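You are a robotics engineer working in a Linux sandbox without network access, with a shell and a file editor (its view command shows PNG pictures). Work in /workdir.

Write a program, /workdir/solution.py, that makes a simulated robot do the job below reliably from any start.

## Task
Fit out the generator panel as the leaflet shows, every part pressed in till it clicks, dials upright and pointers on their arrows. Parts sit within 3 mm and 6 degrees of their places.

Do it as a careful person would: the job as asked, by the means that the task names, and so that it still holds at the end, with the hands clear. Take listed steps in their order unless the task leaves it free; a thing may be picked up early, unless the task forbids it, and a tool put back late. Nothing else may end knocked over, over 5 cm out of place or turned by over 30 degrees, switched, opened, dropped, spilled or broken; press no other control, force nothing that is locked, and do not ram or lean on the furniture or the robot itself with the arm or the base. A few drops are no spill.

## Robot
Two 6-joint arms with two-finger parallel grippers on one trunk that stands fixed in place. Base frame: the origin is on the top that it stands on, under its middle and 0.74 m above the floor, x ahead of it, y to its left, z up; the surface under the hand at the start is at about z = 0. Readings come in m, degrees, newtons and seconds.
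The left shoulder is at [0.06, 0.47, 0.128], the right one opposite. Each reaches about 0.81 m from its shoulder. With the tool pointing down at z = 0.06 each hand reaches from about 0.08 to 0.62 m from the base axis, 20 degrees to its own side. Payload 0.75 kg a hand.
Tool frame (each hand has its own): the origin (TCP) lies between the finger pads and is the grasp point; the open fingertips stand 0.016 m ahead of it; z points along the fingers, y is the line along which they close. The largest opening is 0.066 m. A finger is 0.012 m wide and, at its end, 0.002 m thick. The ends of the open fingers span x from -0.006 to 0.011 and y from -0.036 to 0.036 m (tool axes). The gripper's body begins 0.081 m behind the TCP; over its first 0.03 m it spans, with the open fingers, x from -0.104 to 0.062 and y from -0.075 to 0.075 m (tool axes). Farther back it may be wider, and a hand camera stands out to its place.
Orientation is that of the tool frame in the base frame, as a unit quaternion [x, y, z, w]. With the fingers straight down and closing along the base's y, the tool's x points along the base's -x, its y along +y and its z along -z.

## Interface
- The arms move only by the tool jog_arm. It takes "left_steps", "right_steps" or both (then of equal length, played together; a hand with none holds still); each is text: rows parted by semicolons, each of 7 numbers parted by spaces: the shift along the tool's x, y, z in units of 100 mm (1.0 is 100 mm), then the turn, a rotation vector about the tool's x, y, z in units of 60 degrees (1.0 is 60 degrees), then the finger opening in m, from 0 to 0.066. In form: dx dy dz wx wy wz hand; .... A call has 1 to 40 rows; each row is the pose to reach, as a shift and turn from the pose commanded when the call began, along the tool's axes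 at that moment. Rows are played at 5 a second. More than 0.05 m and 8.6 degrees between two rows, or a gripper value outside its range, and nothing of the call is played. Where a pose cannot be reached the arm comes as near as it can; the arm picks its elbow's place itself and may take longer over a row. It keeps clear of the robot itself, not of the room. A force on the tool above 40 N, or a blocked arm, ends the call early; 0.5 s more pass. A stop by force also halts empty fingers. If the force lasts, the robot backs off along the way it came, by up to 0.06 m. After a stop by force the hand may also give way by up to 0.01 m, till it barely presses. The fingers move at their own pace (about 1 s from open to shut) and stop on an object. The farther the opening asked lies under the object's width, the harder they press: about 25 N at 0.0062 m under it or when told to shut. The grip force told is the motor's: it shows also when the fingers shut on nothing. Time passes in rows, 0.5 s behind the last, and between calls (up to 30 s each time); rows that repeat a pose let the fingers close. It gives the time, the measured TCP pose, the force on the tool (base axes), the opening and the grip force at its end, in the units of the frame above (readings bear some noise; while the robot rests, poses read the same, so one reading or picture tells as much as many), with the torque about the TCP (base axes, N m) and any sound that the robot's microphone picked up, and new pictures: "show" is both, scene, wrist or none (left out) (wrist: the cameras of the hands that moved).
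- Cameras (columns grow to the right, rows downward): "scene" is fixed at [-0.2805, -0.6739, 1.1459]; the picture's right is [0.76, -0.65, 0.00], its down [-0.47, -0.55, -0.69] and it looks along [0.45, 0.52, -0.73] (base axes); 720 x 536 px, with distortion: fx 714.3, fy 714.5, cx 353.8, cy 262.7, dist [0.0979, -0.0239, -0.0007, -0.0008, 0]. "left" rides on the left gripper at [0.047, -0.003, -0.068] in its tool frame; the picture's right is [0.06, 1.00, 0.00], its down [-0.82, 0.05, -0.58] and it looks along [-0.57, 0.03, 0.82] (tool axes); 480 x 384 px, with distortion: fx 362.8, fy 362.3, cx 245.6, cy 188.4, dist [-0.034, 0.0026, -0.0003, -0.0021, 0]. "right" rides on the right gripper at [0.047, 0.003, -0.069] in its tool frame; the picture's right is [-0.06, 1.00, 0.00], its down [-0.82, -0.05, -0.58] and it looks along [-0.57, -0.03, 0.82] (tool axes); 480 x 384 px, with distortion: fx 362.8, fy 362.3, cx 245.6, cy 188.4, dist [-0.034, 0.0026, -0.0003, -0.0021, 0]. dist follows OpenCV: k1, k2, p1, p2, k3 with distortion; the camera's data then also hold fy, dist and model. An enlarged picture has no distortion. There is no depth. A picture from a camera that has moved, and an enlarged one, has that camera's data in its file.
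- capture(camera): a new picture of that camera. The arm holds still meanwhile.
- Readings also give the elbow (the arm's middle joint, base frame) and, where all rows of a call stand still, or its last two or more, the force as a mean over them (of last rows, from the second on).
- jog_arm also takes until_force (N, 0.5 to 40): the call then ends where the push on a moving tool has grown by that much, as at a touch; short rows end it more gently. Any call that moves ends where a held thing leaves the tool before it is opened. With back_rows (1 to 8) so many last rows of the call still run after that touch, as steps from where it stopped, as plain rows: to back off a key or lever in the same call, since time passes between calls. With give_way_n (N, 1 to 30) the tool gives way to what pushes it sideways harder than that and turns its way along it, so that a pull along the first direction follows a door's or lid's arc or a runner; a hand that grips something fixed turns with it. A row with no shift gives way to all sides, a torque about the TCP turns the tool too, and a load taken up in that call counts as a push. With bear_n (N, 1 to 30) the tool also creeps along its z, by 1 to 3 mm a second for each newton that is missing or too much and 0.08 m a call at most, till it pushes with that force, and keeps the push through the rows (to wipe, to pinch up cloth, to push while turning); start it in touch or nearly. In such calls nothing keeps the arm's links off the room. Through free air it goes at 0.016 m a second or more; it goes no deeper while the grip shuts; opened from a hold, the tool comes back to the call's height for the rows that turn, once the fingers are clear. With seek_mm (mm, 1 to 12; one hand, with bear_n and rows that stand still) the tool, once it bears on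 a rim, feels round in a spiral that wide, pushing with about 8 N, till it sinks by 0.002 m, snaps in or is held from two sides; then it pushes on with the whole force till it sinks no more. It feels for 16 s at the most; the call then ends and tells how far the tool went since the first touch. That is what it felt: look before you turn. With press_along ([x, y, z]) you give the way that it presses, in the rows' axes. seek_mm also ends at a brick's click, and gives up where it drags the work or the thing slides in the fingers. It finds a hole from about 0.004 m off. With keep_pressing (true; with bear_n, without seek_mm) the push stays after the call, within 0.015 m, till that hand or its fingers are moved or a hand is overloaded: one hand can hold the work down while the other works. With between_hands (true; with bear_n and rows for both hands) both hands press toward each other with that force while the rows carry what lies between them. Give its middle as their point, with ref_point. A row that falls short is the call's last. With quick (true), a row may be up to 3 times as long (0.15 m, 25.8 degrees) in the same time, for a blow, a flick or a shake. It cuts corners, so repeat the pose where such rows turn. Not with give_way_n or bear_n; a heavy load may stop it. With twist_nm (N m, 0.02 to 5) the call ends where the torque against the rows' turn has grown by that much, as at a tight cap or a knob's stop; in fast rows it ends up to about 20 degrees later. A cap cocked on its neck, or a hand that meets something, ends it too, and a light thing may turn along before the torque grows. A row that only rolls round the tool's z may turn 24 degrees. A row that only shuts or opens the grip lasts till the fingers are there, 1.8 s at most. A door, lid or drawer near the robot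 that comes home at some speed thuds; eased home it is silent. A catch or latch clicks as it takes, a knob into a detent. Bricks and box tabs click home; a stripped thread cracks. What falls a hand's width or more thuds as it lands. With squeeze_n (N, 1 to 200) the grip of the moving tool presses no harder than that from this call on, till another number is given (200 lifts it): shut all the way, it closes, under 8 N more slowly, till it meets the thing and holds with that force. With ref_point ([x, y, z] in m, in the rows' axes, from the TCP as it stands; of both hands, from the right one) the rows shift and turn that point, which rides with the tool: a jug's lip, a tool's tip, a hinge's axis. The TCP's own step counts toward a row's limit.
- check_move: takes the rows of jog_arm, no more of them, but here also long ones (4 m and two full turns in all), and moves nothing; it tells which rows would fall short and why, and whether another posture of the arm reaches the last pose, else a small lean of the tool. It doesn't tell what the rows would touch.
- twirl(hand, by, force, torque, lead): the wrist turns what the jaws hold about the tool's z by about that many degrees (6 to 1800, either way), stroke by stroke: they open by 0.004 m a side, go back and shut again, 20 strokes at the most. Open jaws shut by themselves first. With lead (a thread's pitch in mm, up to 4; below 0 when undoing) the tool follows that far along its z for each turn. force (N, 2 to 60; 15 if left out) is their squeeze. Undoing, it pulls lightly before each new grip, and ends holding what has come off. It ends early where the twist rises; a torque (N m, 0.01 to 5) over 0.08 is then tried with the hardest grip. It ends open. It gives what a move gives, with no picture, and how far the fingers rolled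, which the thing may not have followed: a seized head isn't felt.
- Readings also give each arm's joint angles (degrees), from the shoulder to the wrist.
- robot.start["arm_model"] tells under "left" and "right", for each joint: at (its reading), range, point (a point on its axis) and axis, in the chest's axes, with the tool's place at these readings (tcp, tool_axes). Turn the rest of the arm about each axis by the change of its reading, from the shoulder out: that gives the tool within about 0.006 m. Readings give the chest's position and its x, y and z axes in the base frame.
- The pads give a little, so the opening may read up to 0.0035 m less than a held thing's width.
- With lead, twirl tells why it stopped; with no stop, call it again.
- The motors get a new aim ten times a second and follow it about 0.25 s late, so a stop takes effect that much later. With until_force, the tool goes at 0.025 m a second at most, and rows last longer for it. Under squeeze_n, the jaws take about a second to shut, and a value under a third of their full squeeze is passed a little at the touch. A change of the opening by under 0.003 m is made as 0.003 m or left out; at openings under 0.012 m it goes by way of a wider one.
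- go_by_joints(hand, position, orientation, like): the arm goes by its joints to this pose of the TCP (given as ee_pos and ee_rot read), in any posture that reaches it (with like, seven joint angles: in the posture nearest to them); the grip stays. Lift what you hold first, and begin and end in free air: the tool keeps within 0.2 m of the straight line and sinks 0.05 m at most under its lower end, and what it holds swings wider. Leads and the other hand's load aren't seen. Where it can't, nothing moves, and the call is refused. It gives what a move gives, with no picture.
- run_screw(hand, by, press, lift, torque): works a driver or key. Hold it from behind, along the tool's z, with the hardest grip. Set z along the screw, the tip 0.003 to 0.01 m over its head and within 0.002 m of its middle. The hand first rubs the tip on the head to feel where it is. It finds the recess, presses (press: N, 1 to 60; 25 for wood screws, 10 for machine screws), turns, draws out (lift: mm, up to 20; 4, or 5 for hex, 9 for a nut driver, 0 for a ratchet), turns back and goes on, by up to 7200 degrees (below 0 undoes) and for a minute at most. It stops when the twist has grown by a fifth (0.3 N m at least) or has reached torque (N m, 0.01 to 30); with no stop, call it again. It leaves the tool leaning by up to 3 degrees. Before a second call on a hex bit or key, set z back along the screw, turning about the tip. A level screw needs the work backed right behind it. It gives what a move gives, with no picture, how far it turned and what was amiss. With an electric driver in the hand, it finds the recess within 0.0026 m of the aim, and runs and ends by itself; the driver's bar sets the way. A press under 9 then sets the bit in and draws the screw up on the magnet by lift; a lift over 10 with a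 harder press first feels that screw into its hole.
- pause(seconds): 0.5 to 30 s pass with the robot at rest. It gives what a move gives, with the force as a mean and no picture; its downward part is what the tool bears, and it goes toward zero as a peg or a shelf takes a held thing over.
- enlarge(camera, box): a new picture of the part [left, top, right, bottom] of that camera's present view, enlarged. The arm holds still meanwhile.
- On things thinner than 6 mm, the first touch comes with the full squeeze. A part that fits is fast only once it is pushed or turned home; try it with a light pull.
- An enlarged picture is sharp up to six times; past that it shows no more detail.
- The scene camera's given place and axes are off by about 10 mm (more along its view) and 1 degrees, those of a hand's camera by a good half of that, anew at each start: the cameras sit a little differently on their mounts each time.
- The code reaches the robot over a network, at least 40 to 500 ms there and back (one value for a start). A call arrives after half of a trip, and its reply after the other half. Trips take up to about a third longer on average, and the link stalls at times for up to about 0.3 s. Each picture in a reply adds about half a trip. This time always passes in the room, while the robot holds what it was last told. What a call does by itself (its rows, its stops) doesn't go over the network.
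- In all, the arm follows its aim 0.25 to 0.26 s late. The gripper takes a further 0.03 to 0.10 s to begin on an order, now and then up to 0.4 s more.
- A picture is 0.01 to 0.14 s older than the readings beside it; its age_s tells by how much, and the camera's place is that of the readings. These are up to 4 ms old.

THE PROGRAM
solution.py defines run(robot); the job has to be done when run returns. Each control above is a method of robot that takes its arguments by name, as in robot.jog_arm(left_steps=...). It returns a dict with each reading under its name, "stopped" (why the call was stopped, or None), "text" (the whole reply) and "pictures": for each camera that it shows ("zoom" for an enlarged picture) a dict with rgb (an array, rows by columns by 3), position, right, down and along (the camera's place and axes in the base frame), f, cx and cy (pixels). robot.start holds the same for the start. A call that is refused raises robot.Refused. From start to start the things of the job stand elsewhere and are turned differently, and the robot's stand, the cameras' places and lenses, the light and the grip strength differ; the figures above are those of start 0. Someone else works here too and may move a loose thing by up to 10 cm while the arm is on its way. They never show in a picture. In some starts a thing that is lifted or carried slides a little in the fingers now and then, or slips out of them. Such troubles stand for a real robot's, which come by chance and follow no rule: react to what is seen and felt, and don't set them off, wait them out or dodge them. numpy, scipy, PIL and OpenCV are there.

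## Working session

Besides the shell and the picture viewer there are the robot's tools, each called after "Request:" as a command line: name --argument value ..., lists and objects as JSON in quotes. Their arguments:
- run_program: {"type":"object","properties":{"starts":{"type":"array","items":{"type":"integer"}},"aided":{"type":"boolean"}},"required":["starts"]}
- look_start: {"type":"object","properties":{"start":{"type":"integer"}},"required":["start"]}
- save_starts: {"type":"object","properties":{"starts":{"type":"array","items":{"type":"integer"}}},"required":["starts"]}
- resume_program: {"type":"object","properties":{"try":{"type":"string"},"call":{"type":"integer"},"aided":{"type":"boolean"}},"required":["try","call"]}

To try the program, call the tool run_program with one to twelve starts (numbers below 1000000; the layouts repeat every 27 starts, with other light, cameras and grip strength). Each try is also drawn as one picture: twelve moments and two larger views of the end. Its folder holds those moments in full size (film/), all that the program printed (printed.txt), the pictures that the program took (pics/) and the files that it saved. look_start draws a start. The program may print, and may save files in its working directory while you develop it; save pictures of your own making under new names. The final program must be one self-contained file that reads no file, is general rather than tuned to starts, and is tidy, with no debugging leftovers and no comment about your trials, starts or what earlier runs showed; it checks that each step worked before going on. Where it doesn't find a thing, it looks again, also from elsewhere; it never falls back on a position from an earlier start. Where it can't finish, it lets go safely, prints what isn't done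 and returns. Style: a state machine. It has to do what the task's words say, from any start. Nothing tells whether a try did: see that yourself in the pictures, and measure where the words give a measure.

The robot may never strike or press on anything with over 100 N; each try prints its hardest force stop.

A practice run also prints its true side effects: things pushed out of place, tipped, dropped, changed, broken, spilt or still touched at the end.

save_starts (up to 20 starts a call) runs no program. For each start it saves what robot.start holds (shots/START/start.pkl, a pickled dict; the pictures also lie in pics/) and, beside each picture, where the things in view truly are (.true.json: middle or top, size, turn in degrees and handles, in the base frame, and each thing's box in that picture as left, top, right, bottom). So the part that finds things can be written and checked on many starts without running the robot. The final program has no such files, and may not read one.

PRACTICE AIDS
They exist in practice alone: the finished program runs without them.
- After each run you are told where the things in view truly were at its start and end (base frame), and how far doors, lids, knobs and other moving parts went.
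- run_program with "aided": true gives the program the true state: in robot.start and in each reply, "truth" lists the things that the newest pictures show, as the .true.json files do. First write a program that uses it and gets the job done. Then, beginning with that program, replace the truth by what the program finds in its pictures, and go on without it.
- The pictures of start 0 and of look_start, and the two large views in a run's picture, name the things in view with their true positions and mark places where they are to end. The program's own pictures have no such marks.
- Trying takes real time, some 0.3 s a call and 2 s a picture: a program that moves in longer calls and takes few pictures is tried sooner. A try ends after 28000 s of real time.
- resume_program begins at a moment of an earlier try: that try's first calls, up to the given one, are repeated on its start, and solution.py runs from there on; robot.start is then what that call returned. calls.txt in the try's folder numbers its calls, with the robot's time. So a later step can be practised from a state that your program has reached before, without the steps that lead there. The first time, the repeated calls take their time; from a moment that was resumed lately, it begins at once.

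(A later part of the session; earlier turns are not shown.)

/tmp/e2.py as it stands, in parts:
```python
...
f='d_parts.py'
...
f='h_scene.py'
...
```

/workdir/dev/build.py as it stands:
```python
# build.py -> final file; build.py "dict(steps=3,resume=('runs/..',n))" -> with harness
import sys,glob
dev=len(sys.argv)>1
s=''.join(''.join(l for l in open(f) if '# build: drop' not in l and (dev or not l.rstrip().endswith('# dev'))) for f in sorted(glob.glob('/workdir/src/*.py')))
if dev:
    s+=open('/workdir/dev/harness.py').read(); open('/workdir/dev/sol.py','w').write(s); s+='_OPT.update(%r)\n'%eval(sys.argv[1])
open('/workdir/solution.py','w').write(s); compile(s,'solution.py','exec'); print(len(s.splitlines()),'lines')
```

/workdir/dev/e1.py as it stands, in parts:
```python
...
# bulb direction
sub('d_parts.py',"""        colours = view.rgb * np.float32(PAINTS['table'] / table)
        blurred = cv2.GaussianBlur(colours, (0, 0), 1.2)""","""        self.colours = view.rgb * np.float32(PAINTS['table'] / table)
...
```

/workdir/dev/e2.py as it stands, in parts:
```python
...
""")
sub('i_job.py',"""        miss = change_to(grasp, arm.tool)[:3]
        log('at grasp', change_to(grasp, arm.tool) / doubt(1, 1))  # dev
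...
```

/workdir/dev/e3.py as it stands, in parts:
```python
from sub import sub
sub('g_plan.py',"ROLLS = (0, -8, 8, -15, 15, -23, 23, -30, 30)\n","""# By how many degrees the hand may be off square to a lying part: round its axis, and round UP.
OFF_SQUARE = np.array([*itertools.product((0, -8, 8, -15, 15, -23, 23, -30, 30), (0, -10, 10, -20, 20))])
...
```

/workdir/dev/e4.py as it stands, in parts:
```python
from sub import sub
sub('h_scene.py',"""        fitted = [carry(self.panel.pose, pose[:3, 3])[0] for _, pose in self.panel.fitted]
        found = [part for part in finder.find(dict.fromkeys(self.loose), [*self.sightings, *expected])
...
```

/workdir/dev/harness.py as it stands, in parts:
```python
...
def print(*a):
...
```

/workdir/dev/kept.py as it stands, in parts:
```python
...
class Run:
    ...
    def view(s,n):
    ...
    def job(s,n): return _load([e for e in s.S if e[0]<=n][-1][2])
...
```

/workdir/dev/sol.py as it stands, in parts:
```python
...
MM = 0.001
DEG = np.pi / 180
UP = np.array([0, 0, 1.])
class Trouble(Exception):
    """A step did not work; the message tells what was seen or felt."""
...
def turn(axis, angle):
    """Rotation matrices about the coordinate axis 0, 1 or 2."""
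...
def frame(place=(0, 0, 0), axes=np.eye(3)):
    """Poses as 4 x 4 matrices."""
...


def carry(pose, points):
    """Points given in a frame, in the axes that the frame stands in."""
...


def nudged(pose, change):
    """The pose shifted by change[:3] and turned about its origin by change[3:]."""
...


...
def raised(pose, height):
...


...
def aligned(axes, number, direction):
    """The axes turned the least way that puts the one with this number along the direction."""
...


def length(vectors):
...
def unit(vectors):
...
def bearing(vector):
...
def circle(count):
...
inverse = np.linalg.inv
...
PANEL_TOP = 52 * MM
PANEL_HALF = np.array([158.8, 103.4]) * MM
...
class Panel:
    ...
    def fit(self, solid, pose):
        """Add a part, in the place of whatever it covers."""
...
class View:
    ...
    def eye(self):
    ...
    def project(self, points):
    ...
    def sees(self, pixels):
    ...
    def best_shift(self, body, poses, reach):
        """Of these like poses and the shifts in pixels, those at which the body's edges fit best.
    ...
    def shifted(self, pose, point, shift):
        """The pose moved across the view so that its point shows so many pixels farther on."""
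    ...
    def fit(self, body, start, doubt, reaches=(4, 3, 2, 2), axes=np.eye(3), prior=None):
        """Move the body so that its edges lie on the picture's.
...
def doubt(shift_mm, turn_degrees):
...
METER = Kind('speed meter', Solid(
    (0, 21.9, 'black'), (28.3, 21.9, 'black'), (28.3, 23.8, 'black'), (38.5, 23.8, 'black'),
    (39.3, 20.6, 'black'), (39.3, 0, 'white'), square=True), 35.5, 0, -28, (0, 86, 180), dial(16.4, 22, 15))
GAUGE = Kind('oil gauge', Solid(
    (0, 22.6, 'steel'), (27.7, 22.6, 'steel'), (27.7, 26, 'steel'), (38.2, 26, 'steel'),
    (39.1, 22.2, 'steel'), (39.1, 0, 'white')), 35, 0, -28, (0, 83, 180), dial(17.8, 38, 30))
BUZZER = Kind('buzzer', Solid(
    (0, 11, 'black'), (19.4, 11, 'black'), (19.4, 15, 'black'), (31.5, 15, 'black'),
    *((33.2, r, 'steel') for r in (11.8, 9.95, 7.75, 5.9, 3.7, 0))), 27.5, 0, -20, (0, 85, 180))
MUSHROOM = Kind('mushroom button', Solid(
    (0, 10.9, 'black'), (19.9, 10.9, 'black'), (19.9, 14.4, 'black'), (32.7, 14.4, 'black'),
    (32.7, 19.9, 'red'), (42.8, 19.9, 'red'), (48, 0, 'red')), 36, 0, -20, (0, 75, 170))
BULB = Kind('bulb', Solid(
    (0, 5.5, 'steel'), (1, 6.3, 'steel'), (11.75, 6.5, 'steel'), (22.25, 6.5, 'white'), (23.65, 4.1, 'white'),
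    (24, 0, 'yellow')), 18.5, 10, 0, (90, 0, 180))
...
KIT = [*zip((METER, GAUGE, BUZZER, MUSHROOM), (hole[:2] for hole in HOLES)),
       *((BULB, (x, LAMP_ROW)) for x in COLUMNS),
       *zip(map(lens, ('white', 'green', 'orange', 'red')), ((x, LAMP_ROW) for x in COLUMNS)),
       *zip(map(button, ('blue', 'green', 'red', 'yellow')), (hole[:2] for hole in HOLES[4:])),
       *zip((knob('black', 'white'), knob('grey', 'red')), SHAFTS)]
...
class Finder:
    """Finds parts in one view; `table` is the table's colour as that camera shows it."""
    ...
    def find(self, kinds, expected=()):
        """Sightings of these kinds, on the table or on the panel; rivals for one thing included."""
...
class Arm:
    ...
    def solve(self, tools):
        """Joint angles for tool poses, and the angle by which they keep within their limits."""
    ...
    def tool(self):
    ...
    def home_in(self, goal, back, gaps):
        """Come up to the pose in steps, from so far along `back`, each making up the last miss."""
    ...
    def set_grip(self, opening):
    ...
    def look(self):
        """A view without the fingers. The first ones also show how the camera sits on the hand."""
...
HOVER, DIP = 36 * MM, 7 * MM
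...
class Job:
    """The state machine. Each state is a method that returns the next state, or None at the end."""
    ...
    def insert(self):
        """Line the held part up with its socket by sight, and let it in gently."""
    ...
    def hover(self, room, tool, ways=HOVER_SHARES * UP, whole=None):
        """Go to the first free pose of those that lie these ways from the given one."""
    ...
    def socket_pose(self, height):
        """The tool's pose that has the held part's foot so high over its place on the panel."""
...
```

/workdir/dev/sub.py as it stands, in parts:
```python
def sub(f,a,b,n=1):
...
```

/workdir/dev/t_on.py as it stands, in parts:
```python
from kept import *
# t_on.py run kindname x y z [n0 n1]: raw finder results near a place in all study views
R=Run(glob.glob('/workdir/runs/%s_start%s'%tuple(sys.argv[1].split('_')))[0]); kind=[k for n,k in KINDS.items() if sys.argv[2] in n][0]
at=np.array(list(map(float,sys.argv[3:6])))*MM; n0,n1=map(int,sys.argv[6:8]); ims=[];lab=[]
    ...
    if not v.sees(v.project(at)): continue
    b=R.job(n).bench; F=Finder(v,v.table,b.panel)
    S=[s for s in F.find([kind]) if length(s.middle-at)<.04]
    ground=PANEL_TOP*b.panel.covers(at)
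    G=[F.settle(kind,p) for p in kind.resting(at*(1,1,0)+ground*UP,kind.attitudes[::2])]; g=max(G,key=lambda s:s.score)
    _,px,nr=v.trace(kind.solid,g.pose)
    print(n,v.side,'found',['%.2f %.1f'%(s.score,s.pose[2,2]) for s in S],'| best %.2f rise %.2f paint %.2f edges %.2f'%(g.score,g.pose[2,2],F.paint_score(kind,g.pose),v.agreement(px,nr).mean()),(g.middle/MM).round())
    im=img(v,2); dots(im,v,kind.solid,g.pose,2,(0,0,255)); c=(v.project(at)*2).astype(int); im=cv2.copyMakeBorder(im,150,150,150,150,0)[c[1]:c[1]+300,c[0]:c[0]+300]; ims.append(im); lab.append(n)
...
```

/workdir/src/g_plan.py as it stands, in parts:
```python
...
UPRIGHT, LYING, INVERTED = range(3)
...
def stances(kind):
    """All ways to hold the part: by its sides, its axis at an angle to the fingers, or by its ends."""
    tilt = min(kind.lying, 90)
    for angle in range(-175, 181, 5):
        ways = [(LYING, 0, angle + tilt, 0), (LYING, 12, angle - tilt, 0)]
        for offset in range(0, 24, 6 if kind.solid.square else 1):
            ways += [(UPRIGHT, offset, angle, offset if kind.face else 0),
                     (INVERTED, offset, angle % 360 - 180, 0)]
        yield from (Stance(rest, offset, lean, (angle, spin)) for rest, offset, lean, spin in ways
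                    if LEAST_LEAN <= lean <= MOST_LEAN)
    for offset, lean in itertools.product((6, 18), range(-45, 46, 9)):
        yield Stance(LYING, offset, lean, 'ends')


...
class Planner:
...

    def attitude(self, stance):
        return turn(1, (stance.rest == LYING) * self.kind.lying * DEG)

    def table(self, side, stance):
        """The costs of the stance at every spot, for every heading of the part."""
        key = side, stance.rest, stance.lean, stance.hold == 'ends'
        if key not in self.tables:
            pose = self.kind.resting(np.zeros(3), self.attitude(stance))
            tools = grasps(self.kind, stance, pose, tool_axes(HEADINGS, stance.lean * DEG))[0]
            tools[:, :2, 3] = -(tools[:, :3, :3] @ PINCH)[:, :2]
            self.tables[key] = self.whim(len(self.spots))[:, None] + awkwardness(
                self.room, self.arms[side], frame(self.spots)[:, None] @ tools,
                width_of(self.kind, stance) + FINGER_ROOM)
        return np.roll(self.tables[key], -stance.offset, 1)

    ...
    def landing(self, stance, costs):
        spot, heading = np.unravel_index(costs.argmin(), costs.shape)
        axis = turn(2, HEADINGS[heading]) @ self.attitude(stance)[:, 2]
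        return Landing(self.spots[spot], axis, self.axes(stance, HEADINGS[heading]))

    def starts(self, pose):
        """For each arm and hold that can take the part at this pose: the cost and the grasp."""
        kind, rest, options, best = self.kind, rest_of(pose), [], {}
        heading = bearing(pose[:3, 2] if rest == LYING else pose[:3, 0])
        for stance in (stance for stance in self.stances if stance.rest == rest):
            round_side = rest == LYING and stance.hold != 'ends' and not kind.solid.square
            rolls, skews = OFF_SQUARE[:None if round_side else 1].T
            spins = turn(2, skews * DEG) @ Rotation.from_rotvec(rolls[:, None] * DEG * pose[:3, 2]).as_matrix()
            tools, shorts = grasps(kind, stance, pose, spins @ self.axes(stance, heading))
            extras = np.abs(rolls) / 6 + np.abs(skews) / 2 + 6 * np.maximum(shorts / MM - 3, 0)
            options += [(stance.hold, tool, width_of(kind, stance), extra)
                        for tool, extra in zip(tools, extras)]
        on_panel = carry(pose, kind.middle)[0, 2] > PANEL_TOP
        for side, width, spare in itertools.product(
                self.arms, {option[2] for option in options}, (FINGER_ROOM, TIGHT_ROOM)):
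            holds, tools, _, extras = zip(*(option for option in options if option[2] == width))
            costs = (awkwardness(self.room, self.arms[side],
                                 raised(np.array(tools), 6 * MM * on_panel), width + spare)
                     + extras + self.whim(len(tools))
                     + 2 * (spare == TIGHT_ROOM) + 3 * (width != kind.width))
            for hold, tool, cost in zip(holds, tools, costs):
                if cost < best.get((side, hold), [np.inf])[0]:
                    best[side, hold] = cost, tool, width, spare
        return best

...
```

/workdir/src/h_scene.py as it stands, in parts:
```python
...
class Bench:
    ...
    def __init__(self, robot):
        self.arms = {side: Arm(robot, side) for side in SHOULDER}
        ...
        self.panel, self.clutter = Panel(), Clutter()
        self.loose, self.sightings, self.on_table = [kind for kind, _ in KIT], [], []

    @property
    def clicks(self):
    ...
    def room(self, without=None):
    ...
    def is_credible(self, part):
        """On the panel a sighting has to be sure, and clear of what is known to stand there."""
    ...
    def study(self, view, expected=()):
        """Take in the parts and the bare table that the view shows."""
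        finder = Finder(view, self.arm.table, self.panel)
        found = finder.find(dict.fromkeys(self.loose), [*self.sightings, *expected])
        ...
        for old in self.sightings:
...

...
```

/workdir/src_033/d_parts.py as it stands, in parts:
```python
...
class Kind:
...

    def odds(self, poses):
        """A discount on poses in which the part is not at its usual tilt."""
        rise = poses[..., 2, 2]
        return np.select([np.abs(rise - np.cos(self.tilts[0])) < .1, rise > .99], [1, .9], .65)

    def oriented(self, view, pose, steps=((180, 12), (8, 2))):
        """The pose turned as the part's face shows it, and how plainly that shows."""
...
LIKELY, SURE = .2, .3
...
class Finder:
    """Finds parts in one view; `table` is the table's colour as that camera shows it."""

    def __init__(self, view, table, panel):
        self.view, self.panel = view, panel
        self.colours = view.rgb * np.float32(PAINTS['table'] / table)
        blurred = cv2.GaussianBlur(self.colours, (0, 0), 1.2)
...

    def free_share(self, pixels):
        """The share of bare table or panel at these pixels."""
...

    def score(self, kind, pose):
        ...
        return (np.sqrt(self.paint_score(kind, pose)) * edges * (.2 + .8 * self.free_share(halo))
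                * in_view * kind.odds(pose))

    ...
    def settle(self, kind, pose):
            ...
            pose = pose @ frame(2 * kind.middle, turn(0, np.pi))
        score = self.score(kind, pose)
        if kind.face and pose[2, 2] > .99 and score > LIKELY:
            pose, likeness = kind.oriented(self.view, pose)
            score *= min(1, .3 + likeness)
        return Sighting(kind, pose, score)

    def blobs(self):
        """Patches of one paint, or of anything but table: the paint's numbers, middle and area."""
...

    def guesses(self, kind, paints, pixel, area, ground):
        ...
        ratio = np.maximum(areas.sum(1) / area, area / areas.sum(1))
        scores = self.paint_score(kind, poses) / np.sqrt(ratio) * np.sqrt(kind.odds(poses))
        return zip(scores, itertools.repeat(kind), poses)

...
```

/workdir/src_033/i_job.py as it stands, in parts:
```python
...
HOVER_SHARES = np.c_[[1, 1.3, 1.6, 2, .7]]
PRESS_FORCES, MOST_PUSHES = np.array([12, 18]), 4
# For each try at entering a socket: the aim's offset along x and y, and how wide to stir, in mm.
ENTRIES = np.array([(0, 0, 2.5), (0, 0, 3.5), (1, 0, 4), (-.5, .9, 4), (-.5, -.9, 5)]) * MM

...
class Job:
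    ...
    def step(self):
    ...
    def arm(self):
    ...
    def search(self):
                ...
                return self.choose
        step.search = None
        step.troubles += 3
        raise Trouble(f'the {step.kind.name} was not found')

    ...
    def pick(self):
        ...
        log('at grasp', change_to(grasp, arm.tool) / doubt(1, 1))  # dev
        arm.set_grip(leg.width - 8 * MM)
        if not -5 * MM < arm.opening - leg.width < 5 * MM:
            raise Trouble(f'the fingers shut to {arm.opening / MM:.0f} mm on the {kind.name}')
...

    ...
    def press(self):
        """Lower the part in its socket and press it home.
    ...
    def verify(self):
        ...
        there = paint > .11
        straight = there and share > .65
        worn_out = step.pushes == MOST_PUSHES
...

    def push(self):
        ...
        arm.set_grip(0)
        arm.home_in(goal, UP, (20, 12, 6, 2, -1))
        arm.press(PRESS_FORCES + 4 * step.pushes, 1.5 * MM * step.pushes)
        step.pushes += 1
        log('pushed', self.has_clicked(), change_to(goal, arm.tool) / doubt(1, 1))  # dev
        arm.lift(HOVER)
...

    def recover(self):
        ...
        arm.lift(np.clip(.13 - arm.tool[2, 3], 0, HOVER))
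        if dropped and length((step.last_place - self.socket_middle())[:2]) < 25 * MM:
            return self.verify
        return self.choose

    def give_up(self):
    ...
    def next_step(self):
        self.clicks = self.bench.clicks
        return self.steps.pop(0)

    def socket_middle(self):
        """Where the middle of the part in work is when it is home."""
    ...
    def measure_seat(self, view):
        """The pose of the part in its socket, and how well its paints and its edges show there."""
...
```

View /workdir/v/m1.jpg

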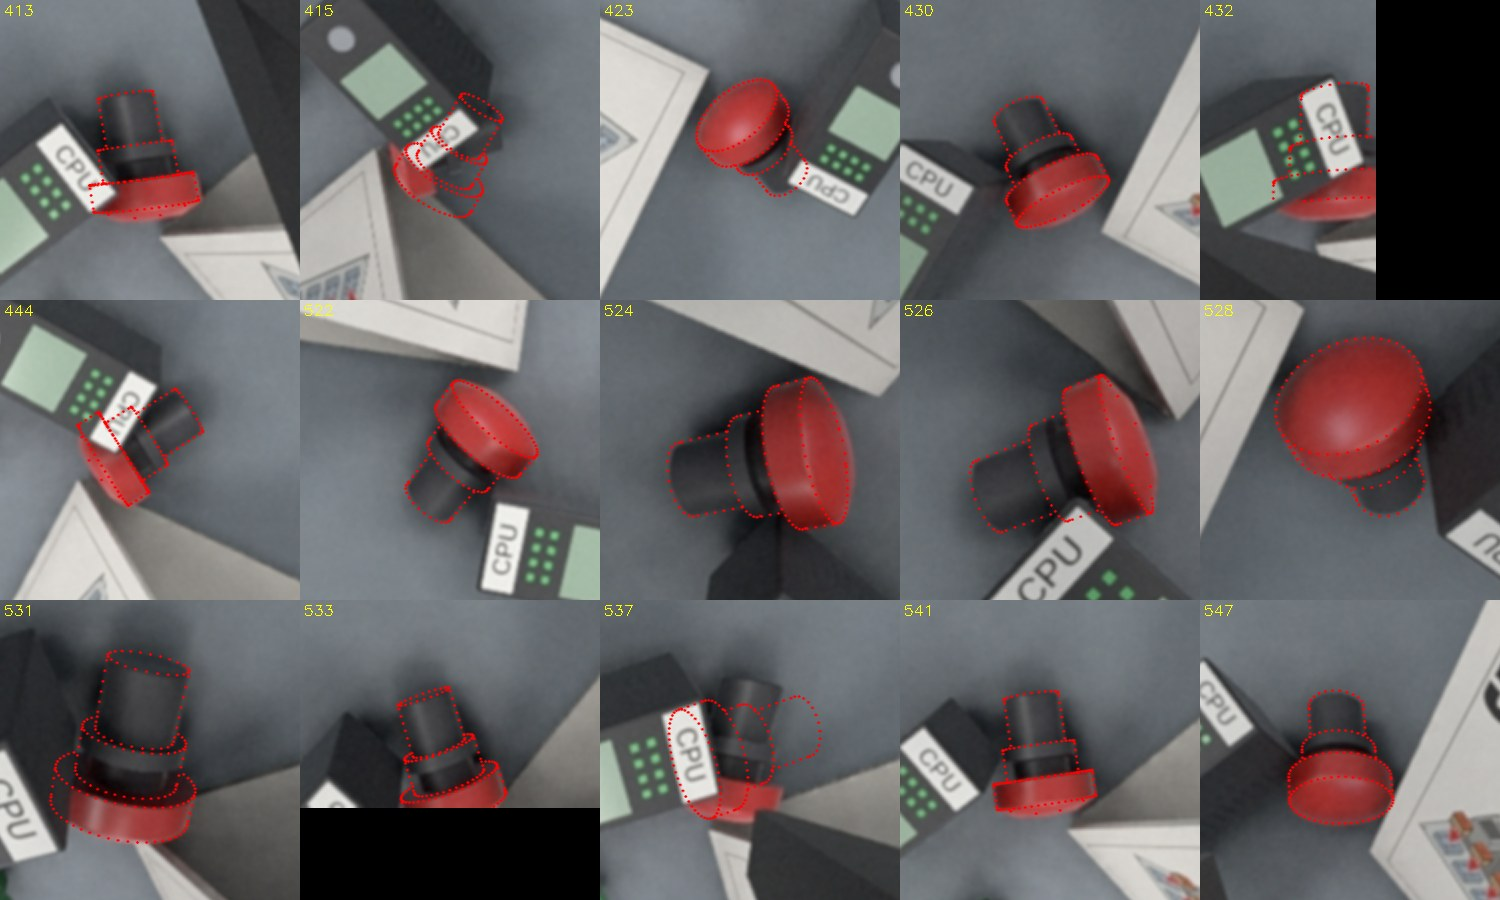

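```bash
cd /workdir; cp -r src src_034; cat dev/sub.py; cat > /tmp/e.py <<'E'
import sys; sys.path.insert(0,'/workdir/dev')
from sub import sub
sub('d_parts.py','''    """Finds parts in one view; `table` is the table's colour as that camera shows it."""

    def __init__(self, view, table, panel):
        self.view, self.panel = view, panel
''','''    """Finds parts in one view.

    `table` is the table's colour as that camera shows it; `upset` is a kind of which a part
    may have fallen, and so may lie in any way.
    """

    def __init__(self, view, table, panel, upset=None):
        self.view, self.panel, self.upset = view, panel, upset
''')
sub('d_parts.py','''    def odds(self, poses):
        """A discount on poses in which the part is not at its usual tilt."""
        rise = poses[..., 2, 2]
        return np.select([np.abs(rise - np.cos(self.tilts[0])) < .1, rise > .99], [1, .9], .65)

''','')
sub('d_parts.py','''    def free_share(self, pixels):''','''    def odds(self, kind, poses):
        """A discount on poses in which the part is not at its usual tilt."""
        rise = poses[..., 2, 2]
        return np.select([np.abs(rise - np.cos(kind.tilts[0])) < .1, rise > .99],
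                         [1, .9], .9 if kind is self.upset else .65)

    def free_share(self, pixels):''')
sub('d_parts.py','in_view * kind.odds(pose))','in_view * self.odds(kind, pose))')
sub('d_parts.py','np.sqrt(kind.odds(poses))','np.sqrt(self.odds(kind, poses))')
sub('d_parts.py','''        score = self.score(kind, pose)
        if kind.face and pose[2, 2] > .99 and score > LIKELY:''','''        score = self.score(kind, pose)
        if kind is self.upset and pivot[2] > PANEL_TOP and score < 1.5 * SURE:
            cocked = max(self.cocked(kind, pose, reach), key=lambda pose: self.score(kind, pose))
            if self.score(kind, cocked) > 1.1 * score:
                pose, score = cocked, self.score(kind, cocked)
        if kind.face and pose[2, 2] > .8 and score > LIKELY:''')
sub('d_parts.py','''    def blobs(self):''','''    def cocked(self, kind, pose, reach):
        """Fits of the part from several tilts round the pose, as on the rim of a hole."""
        pivot = carry(pose, kind.pinch)[0]
        spins = frame(axes=turn(2, np.arange(-12, 13, 4) * DEG if kind.solid.square else [0]))
        for tilt in np.vstack([12 * circle(6), 26 * circle(10)]) * DEG:
            axes = Rotation.from_rotvec(tilt).as_matrix()
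            sunk = pivot + unit(pivot - self.view.eye) * kind.solid.radius * length(tilt) / 2
            _, start, shift = self.view.best_shift(
                kind.solid, frame(sunk, axes) @ frame(-pivot) @ pose @ spins, reach)
            yield self.view.fit(kind.solid, self.view.shifted(start, pivot, shift), doubt(5, 5))[0]

    def blobs(self):''')
E
python3 /tmp/e.py; python3 dev/build.py "dict(until=2600)"; cd dev; sed -i "s/F=Finder(v,v.table,b.panel)/F=Finder(v,v.table,b.panel,kind); t0=time.time()/; s/^from kept import \*/from kept import *; import time/; s/(g.middle\/MM).round())/(g.middle\/MM).round(),g.pose[:3,2],'%.1fs'%dt)/; s/    ground=PANEL_TOP/    dt=time.time()-t0; ground=PANEL_TOP/" t_on.py; sed -i 's/G=\[F.settle(kind,p) for p in kind.resting(at\*(1,1,0)+ground\*UP,kind.attitudes\[::2\])\]/G=S or [F.settle(kind,p) for p in kind.resting(at*(1,1,0)+ground*UP,kind.attitudes[::4])]/' t_on.py; python3 t_on.py 034_11 meter 405 3 72 258 484
```

```text
def sub(f,a,b,n=1):
    s=open('/workdir/src/'+f).read(); assert s.count(a)>=1,(f,a); open('/workdir/src/'+f,'w').write(s.replace(a,b,n))
2360 lines
258 left found [] | best 0.23 rise 0.97 paint 0.40 edges 0.50 [401.   9.  71.] [ 0.15 -0.19  0.97] 2.7s
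262 left found ['0.38 1.0'] | best 0.38 rise 0.96 paint 0.63 edges 0.49 [403.   5.  65.] [ 0.19 -0.21  0.96] 2.9s
264 left found ['0.34 1.0'] | best 0.34 rise 0.98 paint 0.59 edges 0.45 [402.   8.  70.] [ 0.08 -0.16  0.98] 2.8s
267 left found ['0.46 1.0'] | best 0.46 rise 0.98 paint 0.57 edges 0.67 [402.   6.  71.] [ 0.18 -0.09  0.98] 0.6s
269 left found ['0.58 1.0'] | best 0.58 rise 0.96 paint 0.61 edges 0.72 [402.   8.  70.] [ 0.18 -0.2   0.96] 1.5s
271 left found ['0.40 1.0'] | best 0.40 rise 0.96 paint 0.62 edges 0.62 [402.   8.  71.] [ 0.17 -0.21  0.96] 4.1s
274 left found ['0.26 0.9'] | best 0.26 rise 0.95 paint 0.46 edges 0.56 [402.  13.  66.] [ 0.13 -0.29  0.95] 2.4s
276 left found ['0.34 0.9'] | best 0.34 rise 0.93 paint 0.60 edges 0.50 [400.   8.  73.] [ 0.29 -0.24  0.93] 2.7s
280 left found ['0.42 1.0'] | best 0.42 rise 0.96 paint 0.55 edges 0.60 [403.   8.  70.] [ 0.18 -0.2   0.96] 0.7s
286 left found [] | best 0.17 rise 0.92 paint 0.31 edges 0.45 [401.   4.  73.] [0.34 0.2  0.92] 0.5s
293 right found [] | best 0.16 rise 0.99 paint 0.25 edges 0.35 [404.   0.  75.] [-0.05  0.13  0.99] 0.9s
307 right found ['0.31 1.0'] | best 0.31 rise 0.97 paint 0.69 edges 0.68 [401.   6.  72.] [ 0.2  -0.17  0.97] 2.9s
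312 left found [] | best 0.16 rise 0.96 paint 0.32 edges 0.57 [403.   9.  72.] [ 0.17 -0.21  0.96] 0.7s
376 left found ['0.34 1.0'] | best 0.34 rise 0.99 paint 0.55 edges 0.60 [404.   7.  68.] [ 0.08 -0.14  0.99] 0.6s
378 left found ['0.26 1.0'] | best 0.26 rise 0.98 paint 0.59 edges 0.52 [404.   8.  70.] [ 0.11 -0.17  0.98] 2.2s
380 left found ['0.40 1.0'] | best 0.40 rise 0.96 paint 0.55 edges 0.55 [402.   8.  71.] [ 0.17 -0.2   0.96] 0.5s
382 left found ['0.33 1.0'] | best 0.33 rise 0.96 paint 0.65 edges 0.50 [402.   7.  69.] [ 0.17 -0.2   0.96] 2.7s
384 left found ['0.34 1.0'] | best 0.34 rise 0.97 paint 0.61 edges 0.54 [402.   8.  71.] [ 0.18 -0.18  0.97] 3.3s
386 left found ['0.33 1.0'] | best 0.33 rise 0.96 paint 0.61 edges 0.54 [402.   8.  70.] [ 0.19 -0.18  0.96] 2.8s
394 left found ['0.37 1.0'] | best 0.37 rise 0.98 paint 0.60 edges 0.56 [404.   7.  71.] [ 0.11 -0.16  0.98] 0.9s
408 left found ['0.30 1.0'] | best 0.30 rise 0.97 paint 0.49 edges 0.58 [403.   8.  72.] [ 0.18 -0.18  0.97] 1.5s
480 right found ['0.47 1.0'] | best 0.47 rise 0.96 paint 0.65 edges 0.63 [401.   7.  71.] [ 0.18 -0.2   0.96] 2.7s
482 right found ['0.37 1.0'] | best 0.37 rise 0.98 paint 0.61 edges 0.67 [402.   6.  69.] [ 0.14 -0.13  0.98] 0.5s
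484 right found ['0.47 1.0'] | best 0.47 rise 0.97 paint 0.64 edges 0.74 [402.   7.  71.] [ 0.18 -0.18  0.97] 0.9s
```

View /workdir/v/m.jpg

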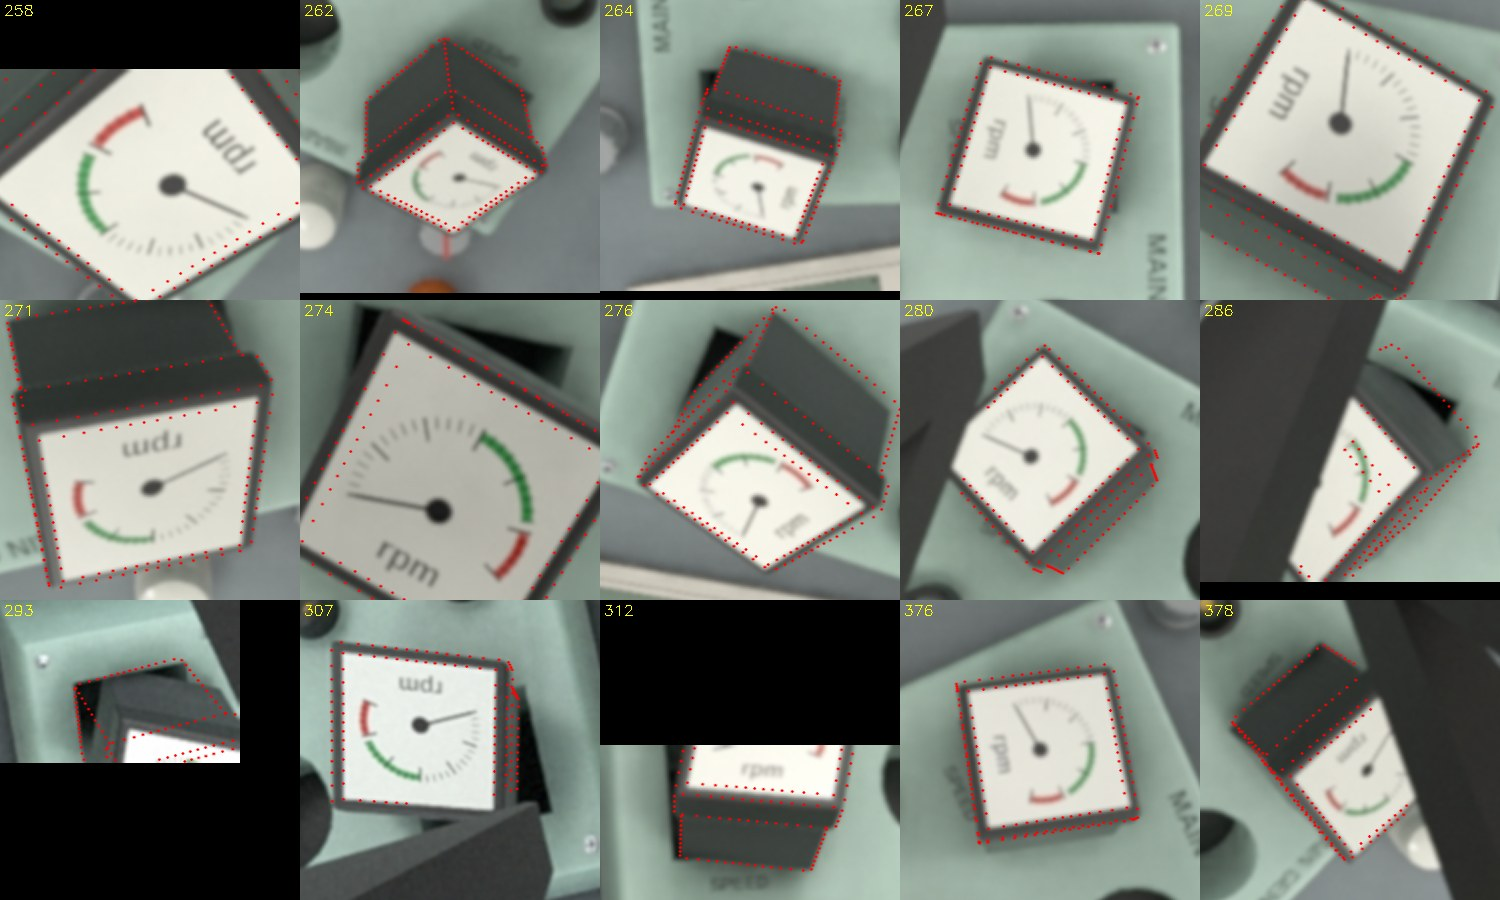

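```bash
cd /workdir; cat > /tmp/e.py <<'E'
import sys; sys.path.insert(0,'/workdir/dev')
from sub import sub
sub('h_scene.py','''        self.loose, self.sightings, self.on_table = [kind for kind, _ in KIT], [], []
''','''        self.loose, self.sightings, self.on_table = [kind for kind, _ in KIT], [], []
        self.upset = None  # the kind of which a part may have fallen
''')
sub('h_scene.py','finder = Finder(view, self.arm.table, self.panel)','finder = Finder(view, self.arm.table, self.panel, self.upset)')
sub('i_job.py','''        step.search = None
        step.troubles += 3
''','''        step.search, self.bench.upset = None, step.kind
        step.troubles += 3
''')
sub('i_job.py','''        arm.set_grip(leg.width - 8 * MM)
''','''        bench.upset = kind
        arm.set_grip(leg.width - 8 * MM)
''')
sub('i_job.py','''        self.clicks = self.bench.clicks
        return''','''        self.clicks, self.bench.upset = self.bench.clicks, None
        return''')
sub('i_job.py','''        if dropped and length((step.last_place - self.socket_middle())[:2]) < 25 * MM:
            return self.verify
        return self.choose
''','''        near = dropped and length((step.last_place - self.socket_middle())[:2]) < 25 * MM
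        return self.verify if near and self.measure_seat(arm.look())[2] > STRAIGHT else self.choose
''')
sub('i_job.py','straight = there and share > .65','straight = there and share > STRAIGHT')
sub('i_job.py','''PRESS_FORCES, MOST_PUSHES = np.array([12, 18]), 4
''','''PRESS_FORCES, MOST_PUSHES = np.array([12, 18]), 4
STRAIGHT = .65  # the share of its edges that a part shows in place when it is in its socket
''')
sub('i_job.py','''        arm.home_in(goal, UP, (20, 12, 6, 2, -1))
        arm.press(''','''        arm.home_in(goal, UP, (20, 12, 6, 2, -1))
        if arm.tool[2, 3] > goal[2, 3] + 10 * MM:
            raise Trouble(f'the {step.kind.name} stands on the rim of its socket')
        arm.press(''')
sub('g_plan.py','    tilt = min(kind.lying, 90)\n','    tilt = min(max(kind.lying, 83), 90)\n')
sub('g_plan.py','''        heading = bearing(pose[:3, 2] if rest == LYING else pose[:3, 0])
''','''        heading = bearing(pose[:3, 2] if rest == LYING else pose[:3, 0])
        on_panel = carry(pose, kind.middle)[0, 2] > PANEL_TOP
        level = turn(2, heading) @ self.attitude(rest)
        cocked = aligned(level, 2, pose[:3, 2]) @ level.T if on_panel else np.eye(3)
''')
sub('g_plan.py','''        on_panel = carry(pose, kind.middle)[0, 2] > PANEL_TOP
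        for side, width''','''        for side, width''')
sub('g_plan.py','spins @ self.axes(stance, heading))','spins @ cocked @ self.axes(stance, heading))')
sub('g_plan.py','''    def attitude(self, stance):
        return turn(1, (stance.rest == LYING) * self.kind.lying * DEG)''','''    def attitude(self, rest):
        return turn(1, (0, self.kind.lying, 180)[rest] * DEG)''')
sub('g_plan.py','self.attitude(stance))','self.attitude(stance.rest))')
sub('g_plan.py','self.attitude(stance)[:, 2]','self.attitude(stance.rest)[:, 2]')
E
python3 /tmp/e.py; python3 dev/build.py "dict(until=2600)"; cd dev; cat > t_fp.py <<'E'
from kept import *; import time
for r,n0,n1 in (('034_start0',404,640),('034_start5',277,510),('034_start10',227,340)):
    R=Run('/workdir/runs/'+r); cnt=0; out=collections.defaultdict(list); t0=time.time()
    for n in sorted(R.V):
        if not n0<=n<=n1: continue
        v=R.view(n); b=R.job(n).bench
        if not v.sees(v.project(b.panel.pose[:3,3])): continue
        cnt+=1
        if cnt>7: break
        for kind in (METER,GAUGE,BUZZER,MUSHROOM,BULB,KIT[-2][0],KIT[-1][0]):
            for s in Finder(v,v.table,b.panel,kind).find([kind]):
                if s.middle[2]>.05 and b.is_credible(s): out[kind.name].append('%d:%.2f(%.0f,%.0f)r%.1f'%(n,s.score,*(carry(inverse(b.panel.pose),s.middle)[0,:2]/MM),s.pose[2,2]))
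    print(r,cnt,dict(out),'%.0fs'%(time.time()-t0))
E
python3 t_fp.py
```

```text
2366 lines
034_start0 8 {} 91s
034_start5 8 {} 74s
034_start10 5 {} 56s
```

```bash
cd /workdir; cat >> dev/harness.py <<'E'
def _drops2(job, share=.6):
    job.dropped = []
    f = Job.insert
    def insert(job):
        kind = job.step.kind
        if kind.name in job.dropped: return f(job)
        job.dropped.append(kind.name); b = job.bench; room = b.room(); arm = job.arm; job.seen = b.panel.pose
        dice = np.random.default_rng(int(b.panel.pose[0, 3] * 1e6) + len(job.dropped))
        goal = job.socket_pose(kind.mouth)
        if dice.random() < share: goal = nudged(goal, doubt((4, 4, 8), (6, 6, 8)) * dice.uniform(-1, 1, 6) - doubt((0, 0, 6), 0))
        else:
            spot = carry(b.panel.pose, np.r_[PANEL_HALF * dice.uniform(-.9, .9, 2), 0])[0]
            other = frame((*(spot - job.socket_middle())[:2], .012)) @ goal
            goal = other if arm.solve(raised(other, HOVER))[1] > 3 * DEG else goal
        job.hover(room, goal); grip = arm.grip; arm.set_grip(.066); arm.set_grip(.066); arm.set_grip(grip)
        raise Trouble('TESTDROP %s' % (carry(inverse(b.panel.pose @ job.step.seat), job.held.pose[:3, 3])[0] / MM).round())
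    Job.insert = insert
E
python3 dev/build.py "dict(until=1300,steps=3,setup='_drops2(job)')"
```

```text
2383 lines
```

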